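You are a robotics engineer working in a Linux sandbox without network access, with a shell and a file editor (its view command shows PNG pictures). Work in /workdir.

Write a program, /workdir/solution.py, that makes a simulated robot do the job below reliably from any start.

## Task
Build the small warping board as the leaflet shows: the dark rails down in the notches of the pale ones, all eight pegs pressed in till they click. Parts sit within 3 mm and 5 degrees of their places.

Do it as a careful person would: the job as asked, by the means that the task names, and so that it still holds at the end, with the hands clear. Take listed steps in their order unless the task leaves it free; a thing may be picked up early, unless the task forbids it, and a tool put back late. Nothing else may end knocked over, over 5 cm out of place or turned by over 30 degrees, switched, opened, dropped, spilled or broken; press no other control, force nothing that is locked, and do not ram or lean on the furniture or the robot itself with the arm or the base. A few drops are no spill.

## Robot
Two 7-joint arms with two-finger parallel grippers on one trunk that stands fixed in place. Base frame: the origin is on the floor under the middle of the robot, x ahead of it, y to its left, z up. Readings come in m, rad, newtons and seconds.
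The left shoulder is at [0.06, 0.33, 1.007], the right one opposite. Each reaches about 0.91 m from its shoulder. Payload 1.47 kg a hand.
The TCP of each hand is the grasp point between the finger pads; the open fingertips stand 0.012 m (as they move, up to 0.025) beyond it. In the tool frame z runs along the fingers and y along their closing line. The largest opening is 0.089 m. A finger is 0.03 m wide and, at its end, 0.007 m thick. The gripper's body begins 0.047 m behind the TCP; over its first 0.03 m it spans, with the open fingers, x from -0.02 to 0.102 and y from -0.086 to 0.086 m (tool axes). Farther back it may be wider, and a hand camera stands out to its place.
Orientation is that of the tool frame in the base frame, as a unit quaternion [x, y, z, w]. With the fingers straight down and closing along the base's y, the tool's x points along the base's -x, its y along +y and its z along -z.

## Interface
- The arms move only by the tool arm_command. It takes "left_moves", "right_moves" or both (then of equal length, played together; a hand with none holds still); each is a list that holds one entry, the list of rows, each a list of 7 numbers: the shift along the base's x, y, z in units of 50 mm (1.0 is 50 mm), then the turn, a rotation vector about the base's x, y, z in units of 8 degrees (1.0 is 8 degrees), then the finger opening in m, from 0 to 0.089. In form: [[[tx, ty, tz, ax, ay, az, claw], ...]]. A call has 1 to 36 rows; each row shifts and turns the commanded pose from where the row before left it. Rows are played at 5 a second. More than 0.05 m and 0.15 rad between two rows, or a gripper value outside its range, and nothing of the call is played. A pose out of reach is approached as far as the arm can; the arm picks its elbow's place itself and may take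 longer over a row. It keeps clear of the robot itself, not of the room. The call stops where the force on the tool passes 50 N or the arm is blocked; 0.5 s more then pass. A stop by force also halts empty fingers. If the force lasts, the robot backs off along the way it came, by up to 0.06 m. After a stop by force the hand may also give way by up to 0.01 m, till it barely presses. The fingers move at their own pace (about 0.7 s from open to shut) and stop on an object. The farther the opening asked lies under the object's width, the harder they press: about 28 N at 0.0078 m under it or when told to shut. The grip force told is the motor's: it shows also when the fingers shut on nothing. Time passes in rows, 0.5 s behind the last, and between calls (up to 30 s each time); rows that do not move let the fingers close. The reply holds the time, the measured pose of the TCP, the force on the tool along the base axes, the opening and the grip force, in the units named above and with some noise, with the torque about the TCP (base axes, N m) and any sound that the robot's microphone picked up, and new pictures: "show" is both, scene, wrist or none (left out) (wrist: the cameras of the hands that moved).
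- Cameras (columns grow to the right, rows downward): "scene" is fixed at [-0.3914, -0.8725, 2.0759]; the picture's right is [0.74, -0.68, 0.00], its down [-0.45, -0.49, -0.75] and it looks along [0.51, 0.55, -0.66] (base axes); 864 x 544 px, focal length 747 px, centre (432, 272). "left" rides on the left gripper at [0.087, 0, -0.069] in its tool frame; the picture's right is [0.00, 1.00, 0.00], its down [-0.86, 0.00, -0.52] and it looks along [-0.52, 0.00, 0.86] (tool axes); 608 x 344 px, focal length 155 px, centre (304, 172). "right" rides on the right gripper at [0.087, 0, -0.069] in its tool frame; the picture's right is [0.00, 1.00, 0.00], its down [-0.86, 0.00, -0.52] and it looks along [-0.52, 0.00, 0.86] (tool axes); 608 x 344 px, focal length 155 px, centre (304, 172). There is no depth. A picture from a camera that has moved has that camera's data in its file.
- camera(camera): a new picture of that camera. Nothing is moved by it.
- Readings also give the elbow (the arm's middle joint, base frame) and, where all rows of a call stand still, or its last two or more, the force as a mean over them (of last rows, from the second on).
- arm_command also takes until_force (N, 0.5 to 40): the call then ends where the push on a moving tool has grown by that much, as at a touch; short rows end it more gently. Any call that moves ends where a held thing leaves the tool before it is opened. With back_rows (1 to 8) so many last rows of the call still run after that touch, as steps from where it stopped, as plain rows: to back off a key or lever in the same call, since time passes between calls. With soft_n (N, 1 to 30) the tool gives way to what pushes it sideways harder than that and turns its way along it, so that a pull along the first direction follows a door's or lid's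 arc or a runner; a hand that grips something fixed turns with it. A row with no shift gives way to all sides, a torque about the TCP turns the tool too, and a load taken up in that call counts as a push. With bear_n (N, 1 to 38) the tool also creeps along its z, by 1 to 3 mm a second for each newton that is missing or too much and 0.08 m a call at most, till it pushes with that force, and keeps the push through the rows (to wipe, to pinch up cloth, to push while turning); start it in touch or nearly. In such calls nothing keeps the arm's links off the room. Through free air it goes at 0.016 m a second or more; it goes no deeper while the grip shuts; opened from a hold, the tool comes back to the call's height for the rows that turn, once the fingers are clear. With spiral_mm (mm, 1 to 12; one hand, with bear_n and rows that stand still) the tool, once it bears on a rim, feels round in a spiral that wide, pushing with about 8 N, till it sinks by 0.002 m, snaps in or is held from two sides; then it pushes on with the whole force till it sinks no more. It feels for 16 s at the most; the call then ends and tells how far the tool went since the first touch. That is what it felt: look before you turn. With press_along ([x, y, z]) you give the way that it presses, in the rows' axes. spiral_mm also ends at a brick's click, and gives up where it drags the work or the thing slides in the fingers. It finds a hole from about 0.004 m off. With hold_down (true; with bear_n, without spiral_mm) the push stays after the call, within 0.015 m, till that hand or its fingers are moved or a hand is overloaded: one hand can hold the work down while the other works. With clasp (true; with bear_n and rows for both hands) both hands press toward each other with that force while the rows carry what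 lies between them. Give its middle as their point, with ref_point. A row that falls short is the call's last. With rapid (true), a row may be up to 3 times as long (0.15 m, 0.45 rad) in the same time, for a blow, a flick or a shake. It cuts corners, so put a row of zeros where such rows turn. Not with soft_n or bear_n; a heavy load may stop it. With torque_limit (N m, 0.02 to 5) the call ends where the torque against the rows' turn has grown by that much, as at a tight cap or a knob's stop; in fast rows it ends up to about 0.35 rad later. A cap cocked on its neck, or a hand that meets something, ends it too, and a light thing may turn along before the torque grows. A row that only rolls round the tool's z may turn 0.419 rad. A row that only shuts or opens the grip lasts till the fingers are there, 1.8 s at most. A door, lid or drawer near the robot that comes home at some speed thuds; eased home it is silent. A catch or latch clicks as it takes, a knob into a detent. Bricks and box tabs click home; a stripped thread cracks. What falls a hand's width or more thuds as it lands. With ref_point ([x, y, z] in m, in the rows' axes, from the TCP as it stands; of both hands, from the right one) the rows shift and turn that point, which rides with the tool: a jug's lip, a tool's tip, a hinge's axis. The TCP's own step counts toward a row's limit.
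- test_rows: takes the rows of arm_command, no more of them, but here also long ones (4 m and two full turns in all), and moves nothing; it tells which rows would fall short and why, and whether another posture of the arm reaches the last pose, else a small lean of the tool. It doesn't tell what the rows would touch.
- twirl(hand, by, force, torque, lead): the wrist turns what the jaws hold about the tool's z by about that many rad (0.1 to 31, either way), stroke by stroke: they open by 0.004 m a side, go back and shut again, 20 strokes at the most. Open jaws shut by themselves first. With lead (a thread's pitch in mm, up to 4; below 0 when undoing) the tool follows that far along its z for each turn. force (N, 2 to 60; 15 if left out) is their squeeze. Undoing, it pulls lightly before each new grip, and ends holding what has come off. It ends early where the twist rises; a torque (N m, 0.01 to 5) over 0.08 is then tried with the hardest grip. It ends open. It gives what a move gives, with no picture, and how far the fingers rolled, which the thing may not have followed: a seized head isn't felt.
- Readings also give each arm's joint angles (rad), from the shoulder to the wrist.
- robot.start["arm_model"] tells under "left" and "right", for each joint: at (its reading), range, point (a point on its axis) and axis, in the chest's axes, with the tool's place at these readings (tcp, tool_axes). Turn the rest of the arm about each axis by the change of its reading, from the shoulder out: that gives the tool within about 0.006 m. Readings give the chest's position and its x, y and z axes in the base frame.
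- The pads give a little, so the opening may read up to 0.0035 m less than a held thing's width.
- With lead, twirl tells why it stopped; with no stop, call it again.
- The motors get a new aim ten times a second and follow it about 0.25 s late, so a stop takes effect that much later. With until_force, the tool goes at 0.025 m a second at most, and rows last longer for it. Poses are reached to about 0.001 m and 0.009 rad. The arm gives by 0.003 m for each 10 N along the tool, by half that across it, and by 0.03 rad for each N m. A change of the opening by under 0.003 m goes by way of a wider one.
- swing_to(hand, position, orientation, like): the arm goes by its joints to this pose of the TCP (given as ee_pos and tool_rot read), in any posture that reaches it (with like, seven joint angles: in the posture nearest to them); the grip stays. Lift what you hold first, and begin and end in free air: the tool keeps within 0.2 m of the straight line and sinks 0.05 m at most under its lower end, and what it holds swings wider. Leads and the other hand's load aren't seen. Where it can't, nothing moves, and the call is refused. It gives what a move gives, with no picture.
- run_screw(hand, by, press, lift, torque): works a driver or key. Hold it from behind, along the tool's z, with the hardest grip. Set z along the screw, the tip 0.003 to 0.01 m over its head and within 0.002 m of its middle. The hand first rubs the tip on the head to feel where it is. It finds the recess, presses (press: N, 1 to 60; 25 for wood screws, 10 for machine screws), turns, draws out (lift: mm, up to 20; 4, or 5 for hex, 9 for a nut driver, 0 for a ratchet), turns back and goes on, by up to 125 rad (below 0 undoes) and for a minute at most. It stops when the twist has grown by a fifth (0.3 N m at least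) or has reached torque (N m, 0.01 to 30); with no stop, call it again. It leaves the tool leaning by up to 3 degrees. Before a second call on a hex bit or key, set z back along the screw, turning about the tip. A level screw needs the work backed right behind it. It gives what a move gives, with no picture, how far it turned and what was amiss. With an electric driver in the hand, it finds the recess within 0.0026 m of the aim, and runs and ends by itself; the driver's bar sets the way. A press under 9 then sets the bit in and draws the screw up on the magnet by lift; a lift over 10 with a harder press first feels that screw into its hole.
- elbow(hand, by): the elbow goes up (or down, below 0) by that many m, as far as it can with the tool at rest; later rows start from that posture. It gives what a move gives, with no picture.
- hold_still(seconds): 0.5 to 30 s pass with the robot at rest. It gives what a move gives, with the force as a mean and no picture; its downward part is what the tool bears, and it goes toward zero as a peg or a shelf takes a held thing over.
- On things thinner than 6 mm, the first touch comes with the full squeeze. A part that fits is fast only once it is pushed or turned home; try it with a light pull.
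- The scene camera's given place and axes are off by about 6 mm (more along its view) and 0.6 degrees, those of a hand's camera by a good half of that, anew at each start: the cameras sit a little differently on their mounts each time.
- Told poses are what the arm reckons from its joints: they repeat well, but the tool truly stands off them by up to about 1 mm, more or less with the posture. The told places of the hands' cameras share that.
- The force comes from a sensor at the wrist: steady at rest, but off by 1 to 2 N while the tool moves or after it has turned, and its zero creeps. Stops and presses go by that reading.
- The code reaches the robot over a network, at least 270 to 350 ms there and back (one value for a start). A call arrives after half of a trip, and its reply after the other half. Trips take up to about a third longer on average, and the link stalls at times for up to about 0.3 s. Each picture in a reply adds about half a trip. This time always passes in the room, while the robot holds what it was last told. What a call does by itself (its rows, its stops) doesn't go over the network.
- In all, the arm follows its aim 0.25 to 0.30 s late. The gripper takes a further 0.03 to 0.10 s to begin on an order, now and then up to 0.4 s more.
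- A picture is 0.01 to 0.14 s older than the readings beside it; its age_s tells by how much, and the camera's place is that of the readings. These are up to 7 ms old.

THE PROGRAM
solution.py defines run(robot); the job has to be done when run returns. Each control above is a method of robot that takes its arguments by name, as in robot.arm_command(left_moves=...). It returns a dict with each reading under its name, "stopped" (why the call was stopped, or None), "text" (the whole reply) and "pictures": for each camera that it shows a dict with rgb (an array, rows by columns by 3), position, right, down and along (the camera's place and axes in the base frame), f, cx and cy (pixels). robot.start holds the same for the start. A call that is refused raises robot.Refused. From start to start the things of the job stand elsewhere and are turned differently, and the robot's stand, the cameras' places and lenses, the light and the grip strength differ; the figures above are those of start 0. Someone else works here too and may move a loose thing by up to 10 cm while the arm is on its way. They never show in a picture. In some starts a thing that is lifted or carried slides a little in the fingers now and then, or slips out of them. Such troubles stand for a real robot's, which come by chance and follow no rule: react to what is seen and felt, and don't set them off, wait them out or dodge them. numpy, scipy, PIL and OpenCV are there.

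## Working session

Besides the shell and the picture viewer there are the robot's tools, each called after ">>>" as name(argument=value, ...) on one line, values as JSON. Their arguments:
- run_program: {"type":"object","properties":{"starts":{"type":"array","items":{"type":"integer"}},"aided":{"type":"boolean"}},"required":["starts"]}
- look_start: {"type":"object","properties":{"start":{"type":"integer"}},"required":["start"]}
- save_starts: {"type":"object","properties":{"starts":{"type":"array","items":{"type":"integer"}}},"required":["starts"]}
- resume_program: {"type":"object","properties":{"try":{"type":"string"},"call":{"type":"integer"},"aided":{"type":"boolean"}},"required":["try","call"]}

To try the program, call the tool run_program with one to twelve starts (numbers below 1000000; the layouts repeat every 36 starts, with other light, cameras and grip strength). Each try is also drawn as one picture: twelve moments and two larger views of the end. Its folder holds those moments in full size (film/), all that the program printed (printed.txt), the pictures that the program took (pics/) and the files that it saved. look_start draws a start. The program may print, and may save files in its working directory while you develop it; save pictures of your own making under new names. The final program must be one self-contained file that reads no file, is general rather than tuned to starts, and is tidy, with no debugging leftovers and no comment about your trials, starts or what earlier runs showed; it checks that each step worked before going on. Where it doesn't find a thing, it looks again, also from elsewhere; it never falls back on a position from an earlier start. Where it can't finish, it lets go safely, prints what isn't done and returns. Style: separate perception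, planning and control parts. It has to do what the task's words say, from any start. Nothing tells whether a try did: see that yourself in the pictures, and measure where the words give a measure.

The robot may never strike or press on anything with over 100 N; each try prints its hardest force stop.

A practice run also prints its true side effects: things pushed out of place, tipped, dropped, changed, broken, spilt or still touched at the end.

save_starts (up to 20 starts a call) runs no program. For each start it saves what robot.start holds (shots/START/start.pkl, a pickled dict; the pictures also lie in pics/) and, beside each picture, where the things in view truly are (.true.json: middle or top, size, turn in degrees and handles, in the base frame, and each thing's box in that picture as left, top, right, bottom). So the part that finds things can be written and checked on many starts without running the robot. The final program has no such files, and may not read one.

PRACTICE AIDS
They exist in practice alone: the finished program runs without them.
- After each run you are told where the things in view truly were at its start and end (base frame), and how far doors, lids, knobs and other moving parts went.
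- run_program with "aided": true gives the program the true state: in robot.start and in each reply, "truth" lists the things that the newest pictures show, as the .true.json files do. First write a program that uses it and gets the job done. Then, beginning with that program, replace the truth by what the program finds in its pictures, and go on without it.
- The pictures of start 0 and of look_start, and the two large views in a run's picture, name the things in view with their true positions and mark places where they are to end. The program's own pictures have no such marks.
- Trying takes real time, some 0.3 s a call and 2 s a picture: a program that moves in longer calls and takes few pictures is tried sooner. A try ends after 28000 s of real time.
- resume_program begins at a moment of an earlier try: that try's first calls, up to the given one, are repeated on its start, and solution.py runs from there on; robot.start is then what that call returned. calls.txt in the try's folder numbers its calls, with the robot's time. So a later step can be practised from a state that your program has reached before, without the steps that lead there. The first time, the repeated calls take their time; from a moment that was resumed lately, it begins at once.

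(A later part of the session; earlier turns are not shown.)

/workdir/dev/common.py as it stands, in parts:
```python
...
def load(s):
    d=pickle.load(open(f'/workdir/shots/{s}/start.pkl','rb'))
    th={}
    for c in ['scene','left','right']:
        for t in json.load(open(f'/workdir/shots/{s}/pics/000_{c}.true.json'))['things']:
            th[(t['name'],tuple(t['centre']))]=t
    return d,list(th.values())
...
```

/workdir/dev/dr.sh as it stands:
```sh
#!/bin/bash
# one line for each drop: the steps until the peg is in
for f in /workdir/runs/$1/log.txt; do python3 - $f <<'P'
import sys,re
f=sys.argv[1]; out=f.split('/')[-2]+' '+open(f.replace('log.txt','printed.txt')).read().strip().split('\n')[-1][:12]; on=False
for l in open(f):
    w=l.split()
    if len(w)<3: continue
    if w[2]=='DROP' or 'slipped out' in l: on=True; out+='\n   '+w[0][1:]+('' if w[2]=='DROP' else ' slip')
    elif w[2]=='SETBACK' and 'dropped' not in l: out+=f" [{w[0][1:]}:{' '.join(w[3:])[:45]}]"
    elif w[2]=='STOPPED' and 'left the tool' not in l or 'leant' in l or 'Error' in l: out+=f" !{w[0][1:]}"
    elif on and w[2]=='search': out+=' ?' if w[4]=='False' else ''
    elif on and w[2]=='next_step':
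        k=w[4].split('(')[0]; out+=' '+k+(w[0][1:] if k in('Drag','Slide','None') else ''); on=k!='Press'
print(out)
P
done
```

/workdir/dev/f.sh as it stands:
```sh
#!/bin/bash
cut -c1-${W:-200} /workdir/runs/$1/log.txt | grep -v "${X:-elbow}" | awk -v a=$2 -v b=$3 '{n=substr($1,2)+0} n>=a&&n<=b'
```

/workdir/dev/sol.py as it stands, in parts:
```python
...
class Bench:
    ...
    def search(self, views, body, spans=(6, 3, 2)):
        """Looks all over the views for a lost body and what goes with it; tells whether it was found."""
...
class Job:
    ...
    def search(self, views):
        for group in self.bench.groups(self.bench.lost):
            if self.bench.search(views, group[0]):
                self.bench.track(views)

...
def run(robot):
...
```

>>> run_program(starts=[0,2,5,8,13,17,21,25,28,33], aided=true)

```text
start 0: the program ran to its end; ended at 1377 s after 528 calls; force stops 0; side effects: none; picture: runs/024_start0/film.png
truly, at the start (base frame, m): long pale rail middle [0.628, 0.109, 0.75], turned -107.0 degrees; long pale rail middle [0.757, 0.018, 0.75], turned -77.0 degrees; short dark rail middle [0.785, -0.204, 0.75], turned 165.0 degrees; short dark rail middle [0.708, -0.325, 0.75], turned 23.0 degrees; board peg middle [0.622, 0.469, 0.793], turned 179.0 degrees; board peg middle [0.621, 0.419, 0.793], turned 179.0 degrees; board peg middle [0.621, 0.369, 0.793], turned 179.0 degrees; board peg middle [0.62, 0.319, 0.793], turned 179.0 degrees; board peg middle [0.682, 0.469, 0.793], turned 179.0 degrees; board peg middle [0.681, 0.419, 0.793], turned 179.0 degrees; board peg middle [0.681, 0.369, 0.793], turned 179.0 degrees; board peg middle [0.68, 0.319, 0.793], turned 179.0 degrees; door middle [0.1,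 0.772, 0.999], turned to 0.0 degrees (shut 0.0, open 100.0); door lever middle [0.389, 0.772, 1.021], turned to -0.0 degrees (shut 0.0, open 40.0)
truly, at the end (base frame, m): long pale rail middle [0.608, 0.096, 0.75], turned -87.0 degrees; long pale rail middle [0.752, 0.101, 0.75], turned -87.0 degrees; short dark rail middle [0.685, -0.015, 0.75], turned -178.0 degrees; short dark rail middle [0.675, 0.212, 0.75], turned 2.0 degrees; board peg middle [0.754, 0.063, 0.789], turned 145.0 degrees; board peg middle [0.603, 0.21, 0.788], turned 122.0 degrees; board peg middle [0.229, 0.012, 0.054], turned 66.0 degrees; board peg middle [0.757, -0.013, 0.788], turned 120.0 degrees; board peg middle [0.751, 0.139, 0.789], turned 151.0 degrees; board peg middle [0.61, 0.058, 0.789], turned 29.0 degrees; board peg middle [0.747, 0.215, 0.789], turned 130.0 degrees; board peg middle [0.613, -0.018, 0.788], turned -71.0 degrees; peg stand middle [0.651, 0.394, 0.752], turned -91.0 degrees
truly, parts that move: door turns from 0 (shut) to 100 (open) degrees: 0 at the start, 0 to 0 on the way, 0 at the end; door lever turns from 0 (shut) to 40 (open) degrees: -0 at the start, -0 to -0 on the way, -0 at the end
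Taking stock: dropped.
Taking stock: the fingertips did not meet a peg.
Taking stock: the right arm does not reach its goal.
Taking stock: dropped.
Taking stock: a peg is not where it was.
Taking stock: a peg is not where it was.
Taking stock: a peg does not find its hole.
Not done: 1 of the eight pegs have not clicked in.

start 2: the program ran to its end; ended at 925 s after 389 calls; force stops 0; side effects: none; picture: runs/024_start2/film.png
truly, at the start (base frame, m): long pale rail middle [0.623, 0.022, 0.75], turned -88.0 degrees; long pale rail middle [0.737, 0.048, 0.75], turned 105.0 degrees; short dark rail middle [0.758, -0.204, 0.75], turned 4.0 degrees; short dark rail middle [0.624, -0.298, 0.75], turned -19.0 degrees; board peg middle [0.69, 0.451, 0.793], turned 180.0 degrees; board peg middle [0.69, 0.401, 0.793], turned 180.0 degrees; board peg middle [0.689, 0.351, 0.793], turned 180.0 degrees; board peg middle [0.689, 0.301, 0.793], turned 180.0 degrees; board peg middle [0.75, 0.45, 0.793], turned 180.0 degrees; board peg middle [0.75, 0.4, 0.793], turned 180.0 degrees; board peg middle [0.749, 0.35, 0.793], turned 180.0 degrees; board peg middle [0.749, 0.3, 0.793], turned 180.0 degrees; door lever middle [0.339, 0.772, 1.021], turned to -0.0 degrees (shut 0.0, open 40.0); door middle [0.05, 0.772, 0.999], turned to 0.0 degrees (shut 0.0, open 100.0)
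truly, at the end (base frame, m): long pale rail middle [0.563, 0.024, 0.75], turned -91.0 degrees; long pale rail middle [0.707, 0.019, 0.75], turned 89.0 degrees; short dark rail middle [0.634, -0.092, 0.75], turned -2.0 degrees; short dark rail middle [0.637, 0.136, 0.75], turned -2.0 degrees; board peg middle [0.564, 0.062, 0.789], turned 146.0 degrees; board peg middle [0.563, -0.014, 0.789], turned 108.0 degrees; board peg middle [0.565, 0.138, 0.789], turned 127.0 degrees; board peg middle [0.562, -0.09, 0.788], turned 57.0 degrees; board peg middle [0.708, 0.058, 0.788], turned -74.0 degrees; board peg middle [0.706, -0.019, 0.789], turned 116.0 degrees; board peg middle [0.709, 0.133, 0.789], turned 5.0 degrees; board peg middle [0.706, -0.095, 0.789], turned 105.0 degrees; peg stand middle [0.72, 0.376, 0.752], turned -90.0 degrees
truly, parts that move: door lever turns from 0 (shut) to 40 (open) degrees: -0 at the start, -0 to -0 on the way, -0 at the end; door turns from 0 (shut) to 100 (open) degrees: 0 at the start, 0 to 0 on the way, 0 at the end
Taking stock: dropped.
Taking stock: dropped.
Taking stock: dropped.
Taking stock: a peg does not find its hole.
Done: the rails are joined, and all eight pegs have clicked.

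start 5: the program ran to its end; ended at 1039 s after 407 calls; force stops 0; side effects: none; picture: runs/024_start5/film.png
truly, at the start (base frame, m): long pale rail middle [0.606, -0.021, 0.75], turned -93.0 degrees; long pale rail middle [0.726, -0.008, 0.75], turned 87.0 degrees; short dark rail middle [0.748, -0.277, 0.75], turned -1.0 degrees; short dark rail middle [0.632, -0.353, 0.75], turned -9.0 degrees; board peg middle [0.625, 0.33, 0.793], turned -155.0 degrees; board peg middle [0.646, 0.285, 0.793], turned -155.0 degrees; board peg middle [0.667, 0.239, 0.793], turned -155.0 degrees; board peg middle [0.689, 0.194, 0.793], turned -155.0 degrees; board peg middle [0.68, 0.355, 0.793], turned -155.0 degrees; board peg middle [0.701, 0.31, 0.793], turned -155.0 degrees; board peg middle [0.722, 0.265, 0.793], turned -155.0 degrees; board peg middle [0.743, 0.219, 0.793], turned -155.0 degrees; door lever middle [0.339, 0.722, 1.021], turned to -0.0 degrees (shut 0.0, open 40.0); door middle [0.05, 0.722, 0.999], turned to 0.0 degrees (shut 0.0, open 100.0)
truly, at the end (base frame, m): long pale rail middle [0.581, -0.008, 0.75], turned -93.0 degrees; long pale rail middle [0.724, -0.017, 0.75], turned 87.0 degrees; short dark rail middle [0.646, -0.126, 0.75], turned -3.0 degrees; short dark rail middle [0.66, 0.101, 0.75], turned -3.0 degrees; board peg middle [0.727, 0.021, 0.788], turned 157.0 degrees; board peg middle [0.731, 0.097, 0.789], turned -135.0 degrees; board peg middle [0.588, 0.105, 0.789], turned 33.0 degrees; board peg middle [0.574, -0.122, 0.788], turned 28.0 degrees; board peg middle [0.583, 0.029, 0.788], turned 173.0 degrees; board peg middle [0.722, -0.055, 0.789], turned -147.0 degrees; board peg middle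 [0.579, -0.047, 0.789], turned -151.0 degrees; board peg middle [0.717, -0.131, 0.788], turned 117.0 degrees; peg stand middle [0.684, 0.274, 0.752], turned -65.0 degrees
truly, parts that move: door lever turns from 0 (shut) to 40 (open) degrees: -0 at the start, -0 to -0 on the way, -0 at the end; door turns from 0 (shut) to 100 (open) degrees: 0 at the start, 0 to 0 on the way, 0 at the end
Taking stock: dropped.
Taking stock: dropped.
Taking stock: dropped.
Taking stock: the left arm does not reach its goal.
Taking stock: the fingertips did not meet a peg.
Done: the rails are joined, and all eight pegs have clicked.

start 8: the program ran to its end; ended at 1262 s after 513 calls; force stops 0; side effects: none; picture: runs/024_start8/film.png
truly, at the start (base frame, m): long pale rail middle [0.61, -0.091, 0.75], turned -91.0 degrees; long pale rail middle [0.799, -0.246, 0.75], turned 76.0 degrees; short dark rail middle [0.544, -0.168, 0.75], turned 92.0 degrees; short dark rail middle [0.583, -0.414, 0.75], turned -72.0 degrees; board peg middle [0.603, 0.294, 0.793], turned -172.0 degrees; board peg middle [0.61, 0.244, 0.793], turned -172.0 degrees; board peg middle [0.617, 0.195, 0.793], turned -172.0 degrees; board peg middle [0.625, 0.146, 0.793], turned -172.0 degrees; board peg middle [0.662, 0.303, 0.793], turned -172.0 degrees; board peg middle [0.669, 0.253, 0.793], turned -172.0 degrees; board peg middle [0.677, 0.204, 0.793], turned -172.0 degrees; board peg middle [0.684, 0.154, 0.793], turned -172.0 degrees; peg stand middle [0.643, 0.224, 0.752], turned -82.0 degrees; door lever middle [0.339, 0.622, 1.021], turned to -0.0 degrees (shut 0.0, open 40.0)
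truly, at the end (base frame, m): long pale rail middle [0.72, -0.083, 0.75], turned -90.0 degrees; long pale rail middle [0.576, -0.083, 0.75], turned 90.0 degrees; short dark rail middle [0.649, -0.197, 0.75], turned -180.0 degrees; short dark rail middle [0.648, 0.031, 0.75], turned 0.0 degrees; board peg middle [0.719, -0.044, 0.789], turned 150.0 degrees; board peg middle [0.576, -0.121, 0.789], turned -84.0 degrees; board peg middle [0.576, 0.031, 0.789], turned -152.0 degrees; board peg middle [0.721, -0.196, 0.789], turned 148.0 degrees; board peg middle [0.576, -0.045, 0.788], turned -168.0 degrees; board peg middle [0.721, -0.121, 0.789], turned -179.0 degrees; board peg middle [0.719, 0.031, 0.789], turned -135.0 degrees; board peg middle [0.577, -0.197, 0.788], turned -152.0 degrees; peg stand middle [0.643, 0.224, 0.752], turned -82.0 degrees; door lever middle [0.339, 0.622, 1.021], turned to -0.0 degrees (shut 0.0, open 40.0)
truly, parts that move: door lever turns from 0 (shut) to 40 (open) degrees: -0 at the start, -0 to -0 on the way, -0 at the end; door turns from 0 (shut) to 100 (open) degrees: 0 at the start, 0 to 0 on the way, 0 at the end
Taking stock: a pale rail is not where it was.
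Taking stock: dropped.
Taking stock: the fingertips did not meet a peg.
Taking stock: the right arm does not reach its goal.
Taking stock: dropped.
Taking stock: a peg is not where it was.
Taking stock: the right arm does not reach its goal.
Taking stock: dropped.
Done: the rails are joined, and all eight pegs have clicked.

start 13: the program ran to its end; ended at 775 s after 324 calls; force stops 0; side effects: none; picture: runs/024_start13/film.png
truly, at the start (base frame, m): long pale rail middle [0.681, -0.106, 0.75], turned -8.0 degrees; long pale rail middle [0.76, 0.152, 0.75], turned -89.0 degrees; short dark rail middle [0.622, -0.233, 0.75], turned -4.0 degrees; short dark rail middle [0.66, -0.304, 0.75], turned -3.0 degrees; board peg middle [0.577, 0.385, 0.793], turned -173.0 degrees; board peg middle [0.582, 0.335, 0.793], turned -173.0 degrees; board peg middle [0.588, 0.285, 0.793], turned -173.0 degrees; board peg middle [0.594, 0.236, 0.793], turned -173.0 degrees; board peg middle [0.636, 0.392, 0.793], turned -173.0 degrees; board peg middle [0.642, 0.342, 0.793], turned -173.0 degrees; board peg middle [0.648, 0.292, 0.793], turned -173.0 degrees; board peg middle [0.654, 0.243, 0.793], turned -173.0 degrees; door lever middle [0.339, 0.772, 1.021], turned to -0.0 degrees (shut 0.0, open 40.0); door middle [0.05, 0.772, 0.999], turned to 0.0 degrees (shut 0.0, open 100.0)
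truly, at the end (base frame, m): long pale rail middle [0.575, -0.043, 0.75], turned 89.0 degrees; long pale rail middle [0.719, -0.047, 0.75], turned -91.0 degrees; short dark rail middle [0.644, -0.159, 0.75], turned -2.0 degrees; short dark rail middle [0.65, 0.069, 0.75], turned -2.0 degrees; board peg middle [0.72, -0.009, 0.789], turned 154.0 degrees; board peg middle [0.578, 0.071, 0.789], turned 112.0 degrees; board peg middle [0.722, 0.067, 0.789], turned 122.0 degrees; board peg middle [0.681, -0.226, 0.748], turned 179.0 degrees; board peg middle [0.575, -0.005, 0.789], turned 150.0 degrees; board peg middle [0.574, -0.08, 0.789], turned 105.0 degrees; board peg middle [0.716, -0.161, 0.789], turned 92.0 degrees; board peg middle [0.572, -0.157, 0.789], turned -56.0 degrees; peg stand middle [0.615, 0.313, 0.752], turned -83.0 degrees
truly, parts that move: door lever turns from 0 (shut) to 40 (open) degrees: -0 at the start, -0 to -0 on the way, -0 at the end; door turns from 0 (shut) to 100 (open) degrees: 0 at the start, 0 to 0 on the way, 0 at the end
Taking stock: dropped.
Taking stock: the right arm was stopped in row 1 (right hand): the held thing left the tool; the commanded pose is now the measured one.
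Taking stock: dropped.
Not done: 1 of the eight pegs have not clicked in.

start 17: the program ran to its end; ended at 808 s after 324 calls; force stops 0; side effects: none; picture: runs/024_start17/film.png
truly, at the start (base frame, m): long pale rail middle [0.6, -0.143, 0.75], turned -103.0 degrees; long pale rail middle [0.703, -0.112, 0.75], turned 87.0 degrees; short dark rail middle [0.787, -0.374, 0.75], turned 13.0 degrees; short dark rail middle [0.677, -0.465, 0.75], turned 172.0 degrees; board peg middle [0.628, 0.242, 0.793], turned -161.0 degrees; board peg middle [0.644, 0.194, 0.793], turned -161.0 degrees; board peg middle [0.66, 0.147, 0.793], turned -161.0 degrees; board peg middle [0.676, 0.1, 0.793], turned -161.0 degrees; board peg middle [0.685, 0.261, 0.793], turned -161.0 degrees; board peg middle [0.701, 0.214, 0.793], turned -161.0 degrees; board peg middle [0.717, 0.166, 0.793], turned -161.0 degrees; board peg middle [0.733, 0.119, 0.793], turned -161.0 degrees; door lever middle [0.339, 0.622, 1.021], turned to -0.0 degrees (shut 0.0, open 40.0); door middle [0.05, 0.622, 0.999], turned to 0.0 degrees (shut 0.0, open 100.0)
truly, at the end (base frame, m): long pale rail middle [0.558, -0.103, 0.75], turned -92.0 degrees; long pale rail middle [0.702, -0.109, 0.75], turned 88.0 degrees; short dark rail middle [0.634, 0.008, 0.75], turned -3.0 degrees; short dark rail middle [0.627, -0.22, 0.75], turned 177.0 degrees; board peg middle [0.762, -0.074, 0.749], turned 20.0 degrees; board peg middle [0.558, -0.141, 0.789], turned -169.0 degrees; board peg middle [0.562, 0.011, 0.789], turned -153.0 degrees; board peg middle [0.699, -0.223, 0.788], turned 150.0 degrees; board peg middle [0.704, -0.071, 0.788], turned 166.0 degrees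; board peg middle [0.559, -0.065, 0.789], turned 59.0 degrees; board peg middle [0.706, 0.005, 0.789], turned -150.0 degrees; board peg middle [0.555, -0.217, 0.789], turned -171.0 degrees; peg stand middle [0.68, 0.18, 0.752], turned -71.0 degrees
truly, parts that move: door lever turns from 0 (shut) to 40 (open) degrees: -0 at the start, -0 to -0 on the way, -0 at the end; door turns from 0 (shut) to 100 (open) degrees: 0 at the start, 0 to 0 on the way, 0 at the end
Taking stock: a part slipped out of the right hand.
Taking stock: dropped.
Taking stock: dropped.
Taking stock: a peg is not where it was.
Not done: 1 of the eight pegs have not clicked in.

start 21: the program ran to its end; ended at 927 s after 385 calls; force stops 0; side effects: none; picture: runs/024_start21/film.png
truly, at the start (base frame, m): long pale rail middle [0.575, 0.087, 0.75], turned -90.0 degrees; long pale rail middle [0.662, 0.008, 0.75], turned -97.0 degrees; short dark rail middle [0.692, -0.202, 0.75], turned 8.0 degrees; short dark rail middle [0.634, -0.298, 0.75], turned 0.0 degrees; board peg middle [0.692, 0.483, 0.793], turned 174.0 degrees; board peg middle [0.686, 0.433, 0.793], turned 174.0 degrees; board peg middle [0.681, 0.384, 0.793], turned 174.0 degrees; board peg middle [0.675, 0.334, 0.793], turned 174.0 degrees; board peg middle [0.751, 0.477, 0.793], turned 174.0 degrees; board peg middle [0.746, 0.427, 0.793], turned 174.0 degrees; board peg middle [0.74, 0.377, 0.793], turned 174.0 degrees; board peg middle [0.735, 0.327, 0.793], turned 174.0 degrees; peg stand middle [0.713, 0.405, 0.752], turned -96.0 degrees; leaflet middle [0.903, 0.301, 0.873], turned -94.0 degrees
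truly, at the end (base frame, m): long pale rail middle [0.574, 0.061, 0.75], turned -92.0 degrees; long pale rail middle [0.718, 0.057, 0.75], turned -92.0 degrees; short dark rail middle [0.643, -0.055, 0.75], turned -2.0 degrees; short dark rail middle [0.649, 0.173, 0.75], turned -2.0 degrees; board peg middle [0.576, 0.099, 0.789], turned 138.0 degrees; board peg middle [0.573, 0.023, 0.789], turned 111.0 degrees; board peg middle [0.715, -0.057, 0.789], turned 84.0 degrees; board peg middle [0.571, -0.052, 0.789], turned 102.0 degrees; board peg middle [0.719, 0.094, 0.789], turned -93.0 degrees; board peg middle [0.717, 0.019, 0.789], turned 118.0 degrees; board peg middle [0.721, 0.17, 0.789], turned 17.0 degrees; board peg middle [0.577, 0.175, 0.788], turned -25.0 degrees; peg stand middle [0.713, 0.405, 0.752], turned -96.0 degrees
Taking stock: dropped.
Taking stock: dropped.
Taking stock: dropped.
Taking stock: a part slipped out of the left hand.
Done: the rails are joined, and all eight pegs have clicked.

start 25: the program ran to its end; ended at 1297 s after 525 calls; force stops 0; side effects: none; picture: runs/024_start25/film.png
truly, at the start (base frame, m): long pale rail middle [0.571, 0.063, 0.75], turned -85.0 degrees; long pale rail middle [0.754, 0.12, 0.75], turned -85.0 degrees; short dark rail middle [0.56, -0.232, 0.75], turned 95.0 degrees; short dark rail middle [0.82, -0.263, 0.75], turned 4.0 degrees; board peg middle [0.584, 0.465, 0.793], turned -174.0 degrees; board peg middle [0.589, 0.416, 0.793], turned -174.0 degrees; board peg middle [0.594, 0.366, 0.793], turned -174.0 degrees; board peg middle [0.599, 0.316, 0.793], turned -174.0 degrees; board peg middle [0.644, 0.471, 0.793], turned -174.0 degrees; board peg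 middle [0.649, 0.421, 0.793], turned -174.0 degrees; board peg middle [0.654, 0.372, 0.793], turned -174.0 degrees; board peg middle [0.659, 0.322, 0.793], turned -174.0 degrees; peg stand middle [0.621, 0.394, 0.752], turned -84.0 degrees; leaflet middle [0.931, 0.275, 0.873], turned -90.0 degrees
truly, at the end (base frame, m): long pale rail middle [0.58, 0.062, 0.75], turned -84.0 degrees; long pale rail middle [0.723, 0.075, 0.75], turned -84.0 degrees; short dark rail middle [0.664, -0.045, 0.75], turned 5.0 degrees; short dark rail middle [0.64, 0.182, 0.75], turned 5.0 degrees; board peg middle [0.577, 0.099, 0.789], turned 111.0 degrees; board peg middle [0.584, 0.024, 0.789], turned 96.0 degrees; board peg middle [0.735, -0.038, 0.788], turned 117.0 degrees; board peg middle [0.592, -0.052, 0.789], turned 110.0 degrees; board peg middle [0.72, 0.113, 0.788], turned 151.0 degrees; board peg middle [0.727, 0.037, 0.788], turned 121.0 degrees; board peg middle [0.712, 0.188, 0.789], turned 122.0 degrees; board peg middle [0.568, 0.175, 0.789], turned -17.0 degrees; peg stand middle [0.621, 0.393, 0.752], turned -84.0 degrees
truly, parts that move: door lever turns from 0 (shut) to 40 (open) degrees: -0 at the start, -0 to -0 on the way, -0 at the end
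Taking stock: a pale rail is not where it was.
Taking stock: dropped.
Taking stock: a part slipped out of the right hand.
Taking stock: a pale rail is not where it was.
Taking stock: the right arm does not reach its goal.
Taking stock: the right arm does not reach its goal.
Taking stock: the right arm does not reach its goal.
Taking stock: the right arm does not reach its goal.
Taking stock: the right arm does not reach its goal.
Taking stock: the left arm was stopped in row 1 (left hand): the held thing left the tool; the commanded pose is now the measured one.
Taking stock: dropped.
Taking stock: dropped.
Done: the rails are joined, and all eight pegs have clicked.

start 28: the program ran to its end; ended at 1130 s after 462 calls; force stops 0; side effects: none; picture: runs/024_start28/film.png
truly, at the start (base frame, m): long pale rail middle [0.642, 0.023, 0.75], turned 89.0 degrees; long pale rail middle [0.718, 0.27, 0.75], turned 86.0 degrees; short dark rail middle [0.779, -0.206, 0.75], turned 11.0 degrees; short dark rail middle [0.715, -0.341, 0.75], turned -27.0 degrees; board peg middle [0.561, 0.379, 0.793], turned -176.0 degrees; board peg middle [0.565, 0.329, 0.793], turned -176.0 degrees; board peg middle [0.569, 0.28, 0.793], turned -176.0 degrees; board peg middle [0.573, 0.23, 0.793], turned -176.0 degrees; board peg middle [0.621, 0.384, 0.793], turned -176.0 degrees; board peg middle [0.625, 0.334, 0.793], turned -176.0 degrees; board peg middle [0.629, 0.284, 0.793], turned -176.0 degrees; board peg middle [0.632, 0.234, 0.793], turned -176.0 degrees; door lever middle [0.339, 0.722, 1.021], turned to -0.0 degrees (shut 0.0, open 40.0); door middle [0.05, 0.722, 0.999], turned to 0.0 degrees (shut 0.0, open 100.0)
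truly, at the end (base frame, m): long pale rail middle [0.58, 0.022, 0.75], turned 88.0 degrees; long pale rail middle [0.724, 0.017, 0.75], turned 88.0 degrees; short dark rail middle [0.648, -0.095, 0.75], turned -2.0 degrees; short dark rail middle [0.655, 0.134, 0.75], turned -2.0 degrees; board peg middle [0.725, 0.055, 0.789], turned 157.0 degrees; board peg middle [0.723, -0.021, 0.789], turned 110.0 degrees; board peg middle [0.583, 0.136, 0.788], turned 97.0 degrees; board peg middle [0.72, -0.097, 0.788], turned 113.0 degrees; board peg middle [0.581, 0.06, 0.788], turned 102.0 degrees; board peg middle [0.578, -0.017, 0.789], turned 103.0 degrees; board peg middle [0.727, 0.131, 0.789], turned -139.0 degrees; board peg middle [0.576, -0.093, 0.789], turned -146.0 degrees; peg stand middle [0.597, 0.308, 0.752], turned -85.0 degrees; door lever middle [0.339, 0.722, 1.021], turned to -0.0 degrees (shut 0.0, open 40.0)
truly, parts that move: door lever turns from 0 (shut) to 40 (open) degrees: -0 at the start, -0 to -0 on the way, -0 at the end; door turns from 0 (shut) to 100 (open) degrees: 0 at the start, 0 to 0 on the way, 0 at the end
Taking stock: dropped.
Taking stock: the right arm does not reach its goal.
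Taking stock: the right arm does not reach its goal.
Taking stock: a peg does not find its hole.
Taking stock: dropped.
Taking stock: dropped.
Taking stock: the left arm was stopped in row 22 (left hand): the arm was blocked (forearm on something outside); the commanded pose is now the measured one.
Done: the rails are joined, and all eight pegs have clicked.

start 33: the program ran to its end; ended at 1111 s after 480 calls; force stops 0; side effects: none; picture: runs/024_start33/film.png
truly, at the start (base frame, m): long pale rail middle [0.638, 0.067, 0.75], turned -84.0 degrees; long pale rail middle [0.756, 0.128, 0.75], turned -89.0 degrees; short dark rail middle [0.809, -0.144, 0.75], turned -16.0 degrees; short dark rail middle [0.686, -0.28, 0.75], turned 172.0 degrees; board peg middle [0.632, 0.485, 0.793], turned -171.0 degrees; board peg middle [0.64, 0.436, 0.793], turned -171.0 degrees; board peg middle [0.647, 0.386, 0.793], turned -171.0 degrees; board peg middle [0.655, 0.337, 0.793], turned -171.0 degrees; board peg middle [0.691, 0.494, 0.793], turned -171.0 degrees; board peg middle [0.699, 0.445, 0.793], turned -171.0 degrees; board peg middle [0.706, 0.395, 0.793], turned -171.0 degrees; board peg middle [0.714, 0.346, 0.793], turned -171.0 degrees; door lever middle [0.389, 0.822, 1.021], turned to -0.0 degrees (shut 0.0, open 40.0); door middle [0.1, 0.822, 0.999], turned to 0.0 degrees (shut 0.0, open 100.0)
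truly, at the end (base frame, m): long pale rail middle [0.613, 0.124, 0.75], turned -90.0 degrees; long pale rail middle [0.757, 0.121, 0.75], turned -90.0 degrees; short dark rail middle [0.685, 0.237, 0.75], turned -1.0 degrees; short dark rail middle [0.684, 0.009, 0.75], turned 179.0 degrees; board peg middle [0.757, 0.159, 0.789], turned 159.0 degrees; board peg middle [0.757, 0.083, 0.789], turned 123.0 degrees; board peg middle [0.757, 0.235, 0.788], turned 127.0 degrees; board peg middle [0.757, 0.007, 0.79], turned 124.0 degrees; board peg middle [0.613, 0.162, 0.788], turned 154.0 degrees; board peg middle [0.613, 0.086, 0.79], turned 119.0 degrees; board peg middle [0.613, 0.238, 0.789], turned -12.0 degrees; board peg middle [0.612, 0.01, 0.789], turned -157.0 degrees; peg stand middle [0.672, 0.415, 0.752], turned -81.0 degrees
truly, parts that move: door lever turns from 0 (shut) to 40 (open) degrees: -0 at the start, -0 to -0 on the way, -0 at the end; door turns from 0 (shut) to 100 (open) degrees: 0 at the start, 0 to 0 on the way, 0 at the end
Taking stock: a part slipped out of the right hand.
Taking stock: a part slipped out of the right hand.
Taking stock: dropped.
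Taking stock: dropped.
Taking stock: the left arm does not reach its goal.
Taking stock: dropped.
Taking stock: the fingertips did not meet a peg.
Taking stock: a pale rail is not where it was.
Taking stock: a pale rail is not where it was.
Done: the rails are joined, and all eight pegs have clicked.
```

```bash
cd /workdir/dev; ./dr.sh '024_*'
```

```text
024_start0 Not done: 1 
   161 ? ? ? ? Insert Press [222:the fingertips did not meet a peg] [268:the right arm does not reach its goal]
   376 ? Drag390 [392:a peg is not where it was] Carry Drag409 [411:a peg is not where it was] Insert [423:a peg does not find its hole] ? ? ? ? ? ? Insert Press
024_start13 Not done: 1 
   169 Insert Press [199:the right arm was stopped in row 1 (right han]
   219 Insert Insert Insert Insert Insert Insert None318 None322 None324
024_start17 Not done: 1 
   77 slip Carry Insert Press
   200 Carry Insert Press
   253 Drag265 Drag278 Carry [293:a peg is not where it was] Insert None318 None322 None324
024_start2 Done: the ra
   128 Insert Press
   196 Insert Insert Insert Insert Insert
   268 Slide279 Drag288 Drag303 Drag317 Carry Insert [347:a peg does not find its hole] Insert Press
024_start21 Done: the ra
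   152 Carry Insert Press
   219 Carry Insert Insert Insert Insert Insert
   302 Slide314 Carry Insert
   345 slip Carry Insert None380 None385
024_start25 Done: the ra [30:a pale rail is not where it was]
   153 Insert
   173 slip Insert [202:a pale rail is not where it was] Insert [223:the right arm does not reach its goal] Insert [244:the right arm does not reach its goal] Insert [265:the right arm does not reach its goal] Insert [285:the right arm does not reach its goal] Insert [304:the right arm does not reach its goal] Carry Insert Press [347:the left arm was stopped in row 1 (left hand)]
   401 Drag414 Insert Insert Press
   474 Insert Insert Press
024_start28 Done: the ra
   177 Insert [196:the right arm does not reach its goal] Insert [217:the right arm does not reach its goal] Insert [244:a peg does not find its hole] Carry Insert Press
   294 Carry Insert Press
   392 Drag403 Carry Insert !432 !432 [432:the left arm was stopped in row 22 (left hand] Insert Press
024_start33 Done: the ra
   45 slip Carry
   58 slip Carry Carry Carry Insert Insert
   179 Insert Insert Press
   234 Insert [260:the left arm does not reach its goal] Insert Press
   351 Drag365 [371:the fingertips did not meet a peg] Drag379 Slide395 [404:a pale rail is not where it was] Drag409 Insert Slide439 [448:a pale rail is not where it was] Insert Press
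024_start5 Done: the ra
   120 Insert Press
   161 Drag174 Insert Insert Press
   266 Carry Insert [301:the left arm does not reach its goal] Insert Press [336:the fingertips did not meet a peg]
024_start8 Done: the ra [26:a pale rail is not where it was]
   208 Drag219 [224:the fingertips did not meet a peg] Drag233 Carry Insert [271:the right arm does not reach its goal] Insert Insert
   309 Drag321 [323:a peg is not where it was] Drag327 Drag342 Drag357 Drag374 Carry Insert [410:the right arm does not reach its goal] Insert Insert Press
   470 Insert Press
```

```bash
cd /workdir/dev; export W=210 X='elbow\|track\|level_off'; ./f.sh 024_start0 405 426; echo; ./f.sh 024_start2 333 348; echo; ./f.sh 024_start28 226 245; echo; ./f.sh 024_start17 286 306
```

```text
[406 1044.4]   feel False off [-0.4  0.4 -0.1] F [ 0.2 -0.1  0. ]
[409 1049.0] next_step 5.4s Drag(peg[888.3  76.1 770.1]ax[-0.6 10.   0.5] left [35.5 -9.3 89.5]y5l-19 [-29.9  -1.6  -4.2])
[411 1060.6] SETBACK a peg is not where it was
[411 1060.6] TAKE STOCK
[415 1069.6] next_step 0.6s Insert(peg[650.5 -83.7 748.7]ax[ 5.  -8.7  0. ] right [21.2  0.  56.4]y0l-45 Hole(pale[608.1  95.8 750.2]y92.7 -0.0380 0))
[421 1085.3]   feel False off [ 0.3  0.7 -0. ] F [-0.5  0.1  0. ]
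[423 1088.6] SETBACK a peg does not find its hole
[425 1093.4]   feel True off [ 0.  -0.1  8.6] F [-0.3 -0.2  0.5]

[334 793.5]   feel False off [-0.  -0.5 -0.2] F [ 0.   0.3 -0.2]
[336 801.7]   load moved peg [-1.9  0.5 -0.4] deg [ 0.1  1.6 -0. ] in tool [-66.8   0.8  -4.9] err [-0.6 -1.3  0.5] seen True
[338 805.6]   feel False off [ 0.4 -0.6  0. ] F [-0.3  0.   0.6]
[341 809.9] next_step 0.1s Insert(peg[571.8 209.5 748.9]ax[5.  8.6 0. ] left [20.2  0.  82. ]y0l-38 Hole(pale[706.7  18.6 750.4]y-91.3 -0.0380 0))
[345 822.8]   feel False off [-0.2 -0.1 -0.7] F [-0.1 -0.2  0. ]
[347 825.9] SETBACK a peg does not find its hole

[230 547.6] search 2.9s True peg[632.7 225.6 770.9]ax[  0.5 -10.   -0.4] in None err [ 0.2  0.3 -0.9]
[230 547.6] next_step 0.1s Insert(peg[632.8 225.7 771.3]ax[  0.5 -10.   -0.4] right [21.2  0.  56.4]y0l-45 Hole(dark[651.3 132.7 749.4]y-0.7 -0.0720 0))
[234 564.4]   feel False off [0.6 0.1 0.4] F [0.  0.  0.2]
[238 575.0]   feel True off [ 1.6 -0.2 12.4] F [0.  0.  0.4]
[239 576.3]   gauge [ 0.   0.  -0.4] err [-2.   0.5 -0.2]
[240 578.2]   load moved peg [ 5.8 -0.5  1.8] deg [ 0.2 -6.7  0. ] in tool [27.7 -0.1 50. ] err [-1.5  0.6  0. ] seen True
[242 582.0]   feel True off [-0.4  0.4 14.4] F [-0.5  0.1  0.7]
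[243 599.5] EXTRA {'the right tool went since the first touch': [0.0023, 0.0041, -0.0055]}
[243 599.5]   press (4,) {} went [ 2.   4.2 -5.6] z 806.9 F [-0.9  0.   7.6]
[244 601.6] SETBACK a peg does not find its hole

[291 709.3] search 3.2s True peg[743.  -90.2 748.5]ax[ 6.4 -7.7 -0.1] in None err [-0.2  0.1  0.2]
[291 709.3] next_step 1.8s Carry(peg[743.2 -90.1 748.1]ax[ 6.4 -7.7  0. ] right [21.8  0.  61.5]y0.0 [ 731.4 -284.3  748.1]y0.0 False)
[293 720.9] SETBACK a peg is not where it was
[293 720.9] TAKE STOCK
[303 743.1] search 3.1s True peg[746.7 -29.8 750.1]ax[ 3.4 -9.4 -0.3] in None err [ 0.6  0.5 -0.3]
[303 743.1] next_step 2.3s Insert(peg[684.5 261.2 746.6]ax[ 0.  0. 10.] left [-1.1 -2.3 80.4]y65l25 Hole(pale[ 702.8 -109.   749.6]y-91.5 -0.0380 0))
```

```bash
cd /workdir/dev; cat > z4.py <<'E'
import pickle,sys,numpy as np,re
from scipy.spatial.transform import Rotation as R
np.set_printoptions(precision=2,suppress=True,linewidth=200)
for a in sys.argv[1:]:
    run,*cs=a.split(':'); rec=pickle.load(open(f'/workdir/runs/{run}/rec.pkl','rb'))
    for c in cs:
        lo,hi=(map(int,c.split('-')) if '-' in c else (int(c),int(c)))
        for i in range(lo,hi+1):
            n,kw,r=rec[i]; h=kw.get('hand') or ('left' if 'left_moves' in kw else 'right'); M=R.from_quat(r[h+'_tool_rot']).as_matrix()
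            t=[l for l in r['text'].split('\n') if re.search('reach|stopped|limit|joints',l)]
            print(run[4:],i,h[0],len(kw.get(h+'_moves',[[]])[0]),np.array(r[h+'_ee_pos'])*1000//1,'y%.0f l%.0f'%((np.degrees(np.arctan2(M[1,1],M[0,1]))+270)%360-180,np.degrees(np.arcsin(M[2,0]))),np.array(r[h+'_joint angles']),r[h+'_finger_gap'],' '.join(t)[:130])
print(np.array(rec[0][2]['arm_model']['right']['range']).T)
E
python z4.py 024_start25:222-223:244:265:345-347 024_start28:195-196:217:431-432 024_start8:270-271:410 024_start33:259-260 024_start5:300-301 024_start0:267-268
```

```text
start25 222 r 6 [697. -20. 820.] y93 l30 [ 0.08  0.94  0.38  1.23  0.25  0.89 -1.48] 0.0167 right joints allow a turn about the tool's z of: [4.887, -1.92]
start25 223 r 30 [655.  55. 838.] y26 l-3 [ 0.56  1.27 -0.05  0.39  0.11  1.52  0.08] 0.0167 right hand out of reach, approached as far as the arm can: row 13 (row 13: the arm is stretched; short by 0.007 m and 0.087 rad) r
start25 244 r 32 [613.  65. 843.] y1 l-13 [ 0.56  1.23 -0.02  0.46  0.2   1.62  0.51] 0.0167 right hand out of reach, approached as far as the arm can: row 19 (row 19: the arm is stretched; short by 0.006 m and 0.052 rad) r
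start25 265 r 32 [615.  63. 841.] y4 l-12 [ 0.57  1.28 -0.1   0.37  0.25  1.66  0.46] 0.0167 right hand out of reach, approached as far as the arm can: row 19 (row 19: the arm is stretched; short by 0.008 m and 0.105 rad) r
start25 345 l 1 [580. 159. 858.] y-53 l-39 [ 0.2   1.02  0.55  0.93 -0.66  1.95 -0.29] 0.0 left joints allow a turn about the tool's z of: [2.793, -3.491]
start25 346 l 0 [580. 159. 857.] y-53 l-39 [ 0.28  0.99  0.36  0.94 -0.54  1.91 -0.34] 0.0 left hand out of reach, approached as far as the arm can: row 1
start25 347 l 12 [580. 159. 857.] y-53 l-39 [ 0.28  0.98  0.36  0.94 -0.54  1.91 -0.34] 0.0 left joints allow a turn about the tool's z of: [2.793, -3.665] stopped in row 1 (left hand): the held thing left the tool; the co
start28 195 r 6 [632. 152. 819.] y93 l51 [ 0.37  0.97  0.27  1.26  0.92  0.73 -1.8 ] 0.0167 right joints allow a turn about the tool's z of: [4.887, -2.094]
start28 196 r 32 [620. 127. 837.] y6 l-1 [ 0.74  1.31 -0.4   0.37  0.44  1.49  0.48] 0.0167 right hand out of reach, approached as far as the arm can: row 18 (row 18: the arm is stretched; short by 0.001 m and 0.087 rad) r
start28 217 r 32 [619. 129. 832.] y6 l-1 [ 0.74  1.28 -0.33  0.42  0.37  1.45  0.49] 0.0167 right hand out of reach, approached as far as the arm can: row 18 (row 18: the arm is stretched; short by 0.002 m and 0.052 rad) r
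start28 431 l 0 [693. 233. 826.] y90 l24 [ 0.46  0.85 -0.27  1.26 -0.22  1.17  1.93] 0.0275 left hand out of reach, approached as far as the arm can: row 1
start28 432 l 28 [692. 238. 818.] y-54 l47 [-1.07  1.33  1.24  1.87 -0.96  0.43 -0.55] 0.0275 left joints allow a turn about the tool's z of: [2.618, -4.887] stopped in row 22 (left hand): the arm was blocked (forearm on som
start8 270 r 6 [ 625. -340.  800.] y60 l45 [ 0.06  1.08 -0.7   1.47 -1.58 -1.34  0.84] 0.0168 right joints allow a turn about the tool's z of: [2.094, -3.84]
start8 271 r 21 [ 629. -217.  841.] y91 l6 [ 0.29  1.35 -1.05  0.42 -2.02 -1.55  1.48] 0.0168 right hand out of reach, approached as far as the arm can: row 11 (row 11: joint 6 at its end (1 is at the shoulder); short by 0.0
start8 410 r 21 [ 637. -244.  852.] y88 l14 [ 0.19  1.32 -0.94  0.45 -2.01 -1.55  1.42] 0.0168 right hand out of reach, approached as far as the arm can: row 10 (row 10: the arm is stretched; short by 0.004 m and 0.035 rad) r
start33 259 l 6 [624. 223. 867.] y-68 l-40 [ 0.29  0.9   0.19  1.06 -0.6   1.74 -0.67] 0.0167 left joints allow a turn about the tool's z of: [2.443, -4.363]
start33 260 l 22 [628. 231. 863.] y-48 l-40 [ 0.32  1.27  0.07  0.38 -0.43  2.09 -0.58] 0.0167 left hand out of reach, approached as far as the arm can: row 6 (row 6: the arm is stretched; short by 0.003 m and 0.122 rad) left
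start5 300 l 6 [716.  12. 864.] y-133 l-30 [ 0.76  1.06 -0.35  0.87 -0.24  1.18 -1.64] 0.0168 left joints allow a turn about the tool's z of: [1.571, -5.061]
start5 301 l 36 [703.  15. 858.] y-119 l-30 [ 0.7   1.3  -0.4   0.4  -0.13  1.5  -1.48] 0.0168 left hand out of reach, approached as far as the arm can: row 5 (row 5: the arm is stretched; short by 0.004 m and 0.122 rad) left
start0 267 r 6 [600.   3. 851.] y116 l-42 [ 0.57  0.93  0.38  1.13 -0.96  1.55 -0.93] 0.0167 right joints allow a turn about the tool's z of: [4.189, -2.094]
start0 268 r 30 [603.  -4. 845.] y98 l-41 [ 0.72  1.35  0.29  0.35 -0.85  1.92 -0.96] 0.0167 right hand out of reach, approached as far as the arm can: row 5 (row 5: the arm is stretched; short by 0.001 m and 0.052 rad) rig
[[-3.05 -2.02 -3.05 -0.05 -3.05 -1.66 -3.05]
 [ 3.05  2.06  3.05  3.16  3.05  3.11  3.05]]
```

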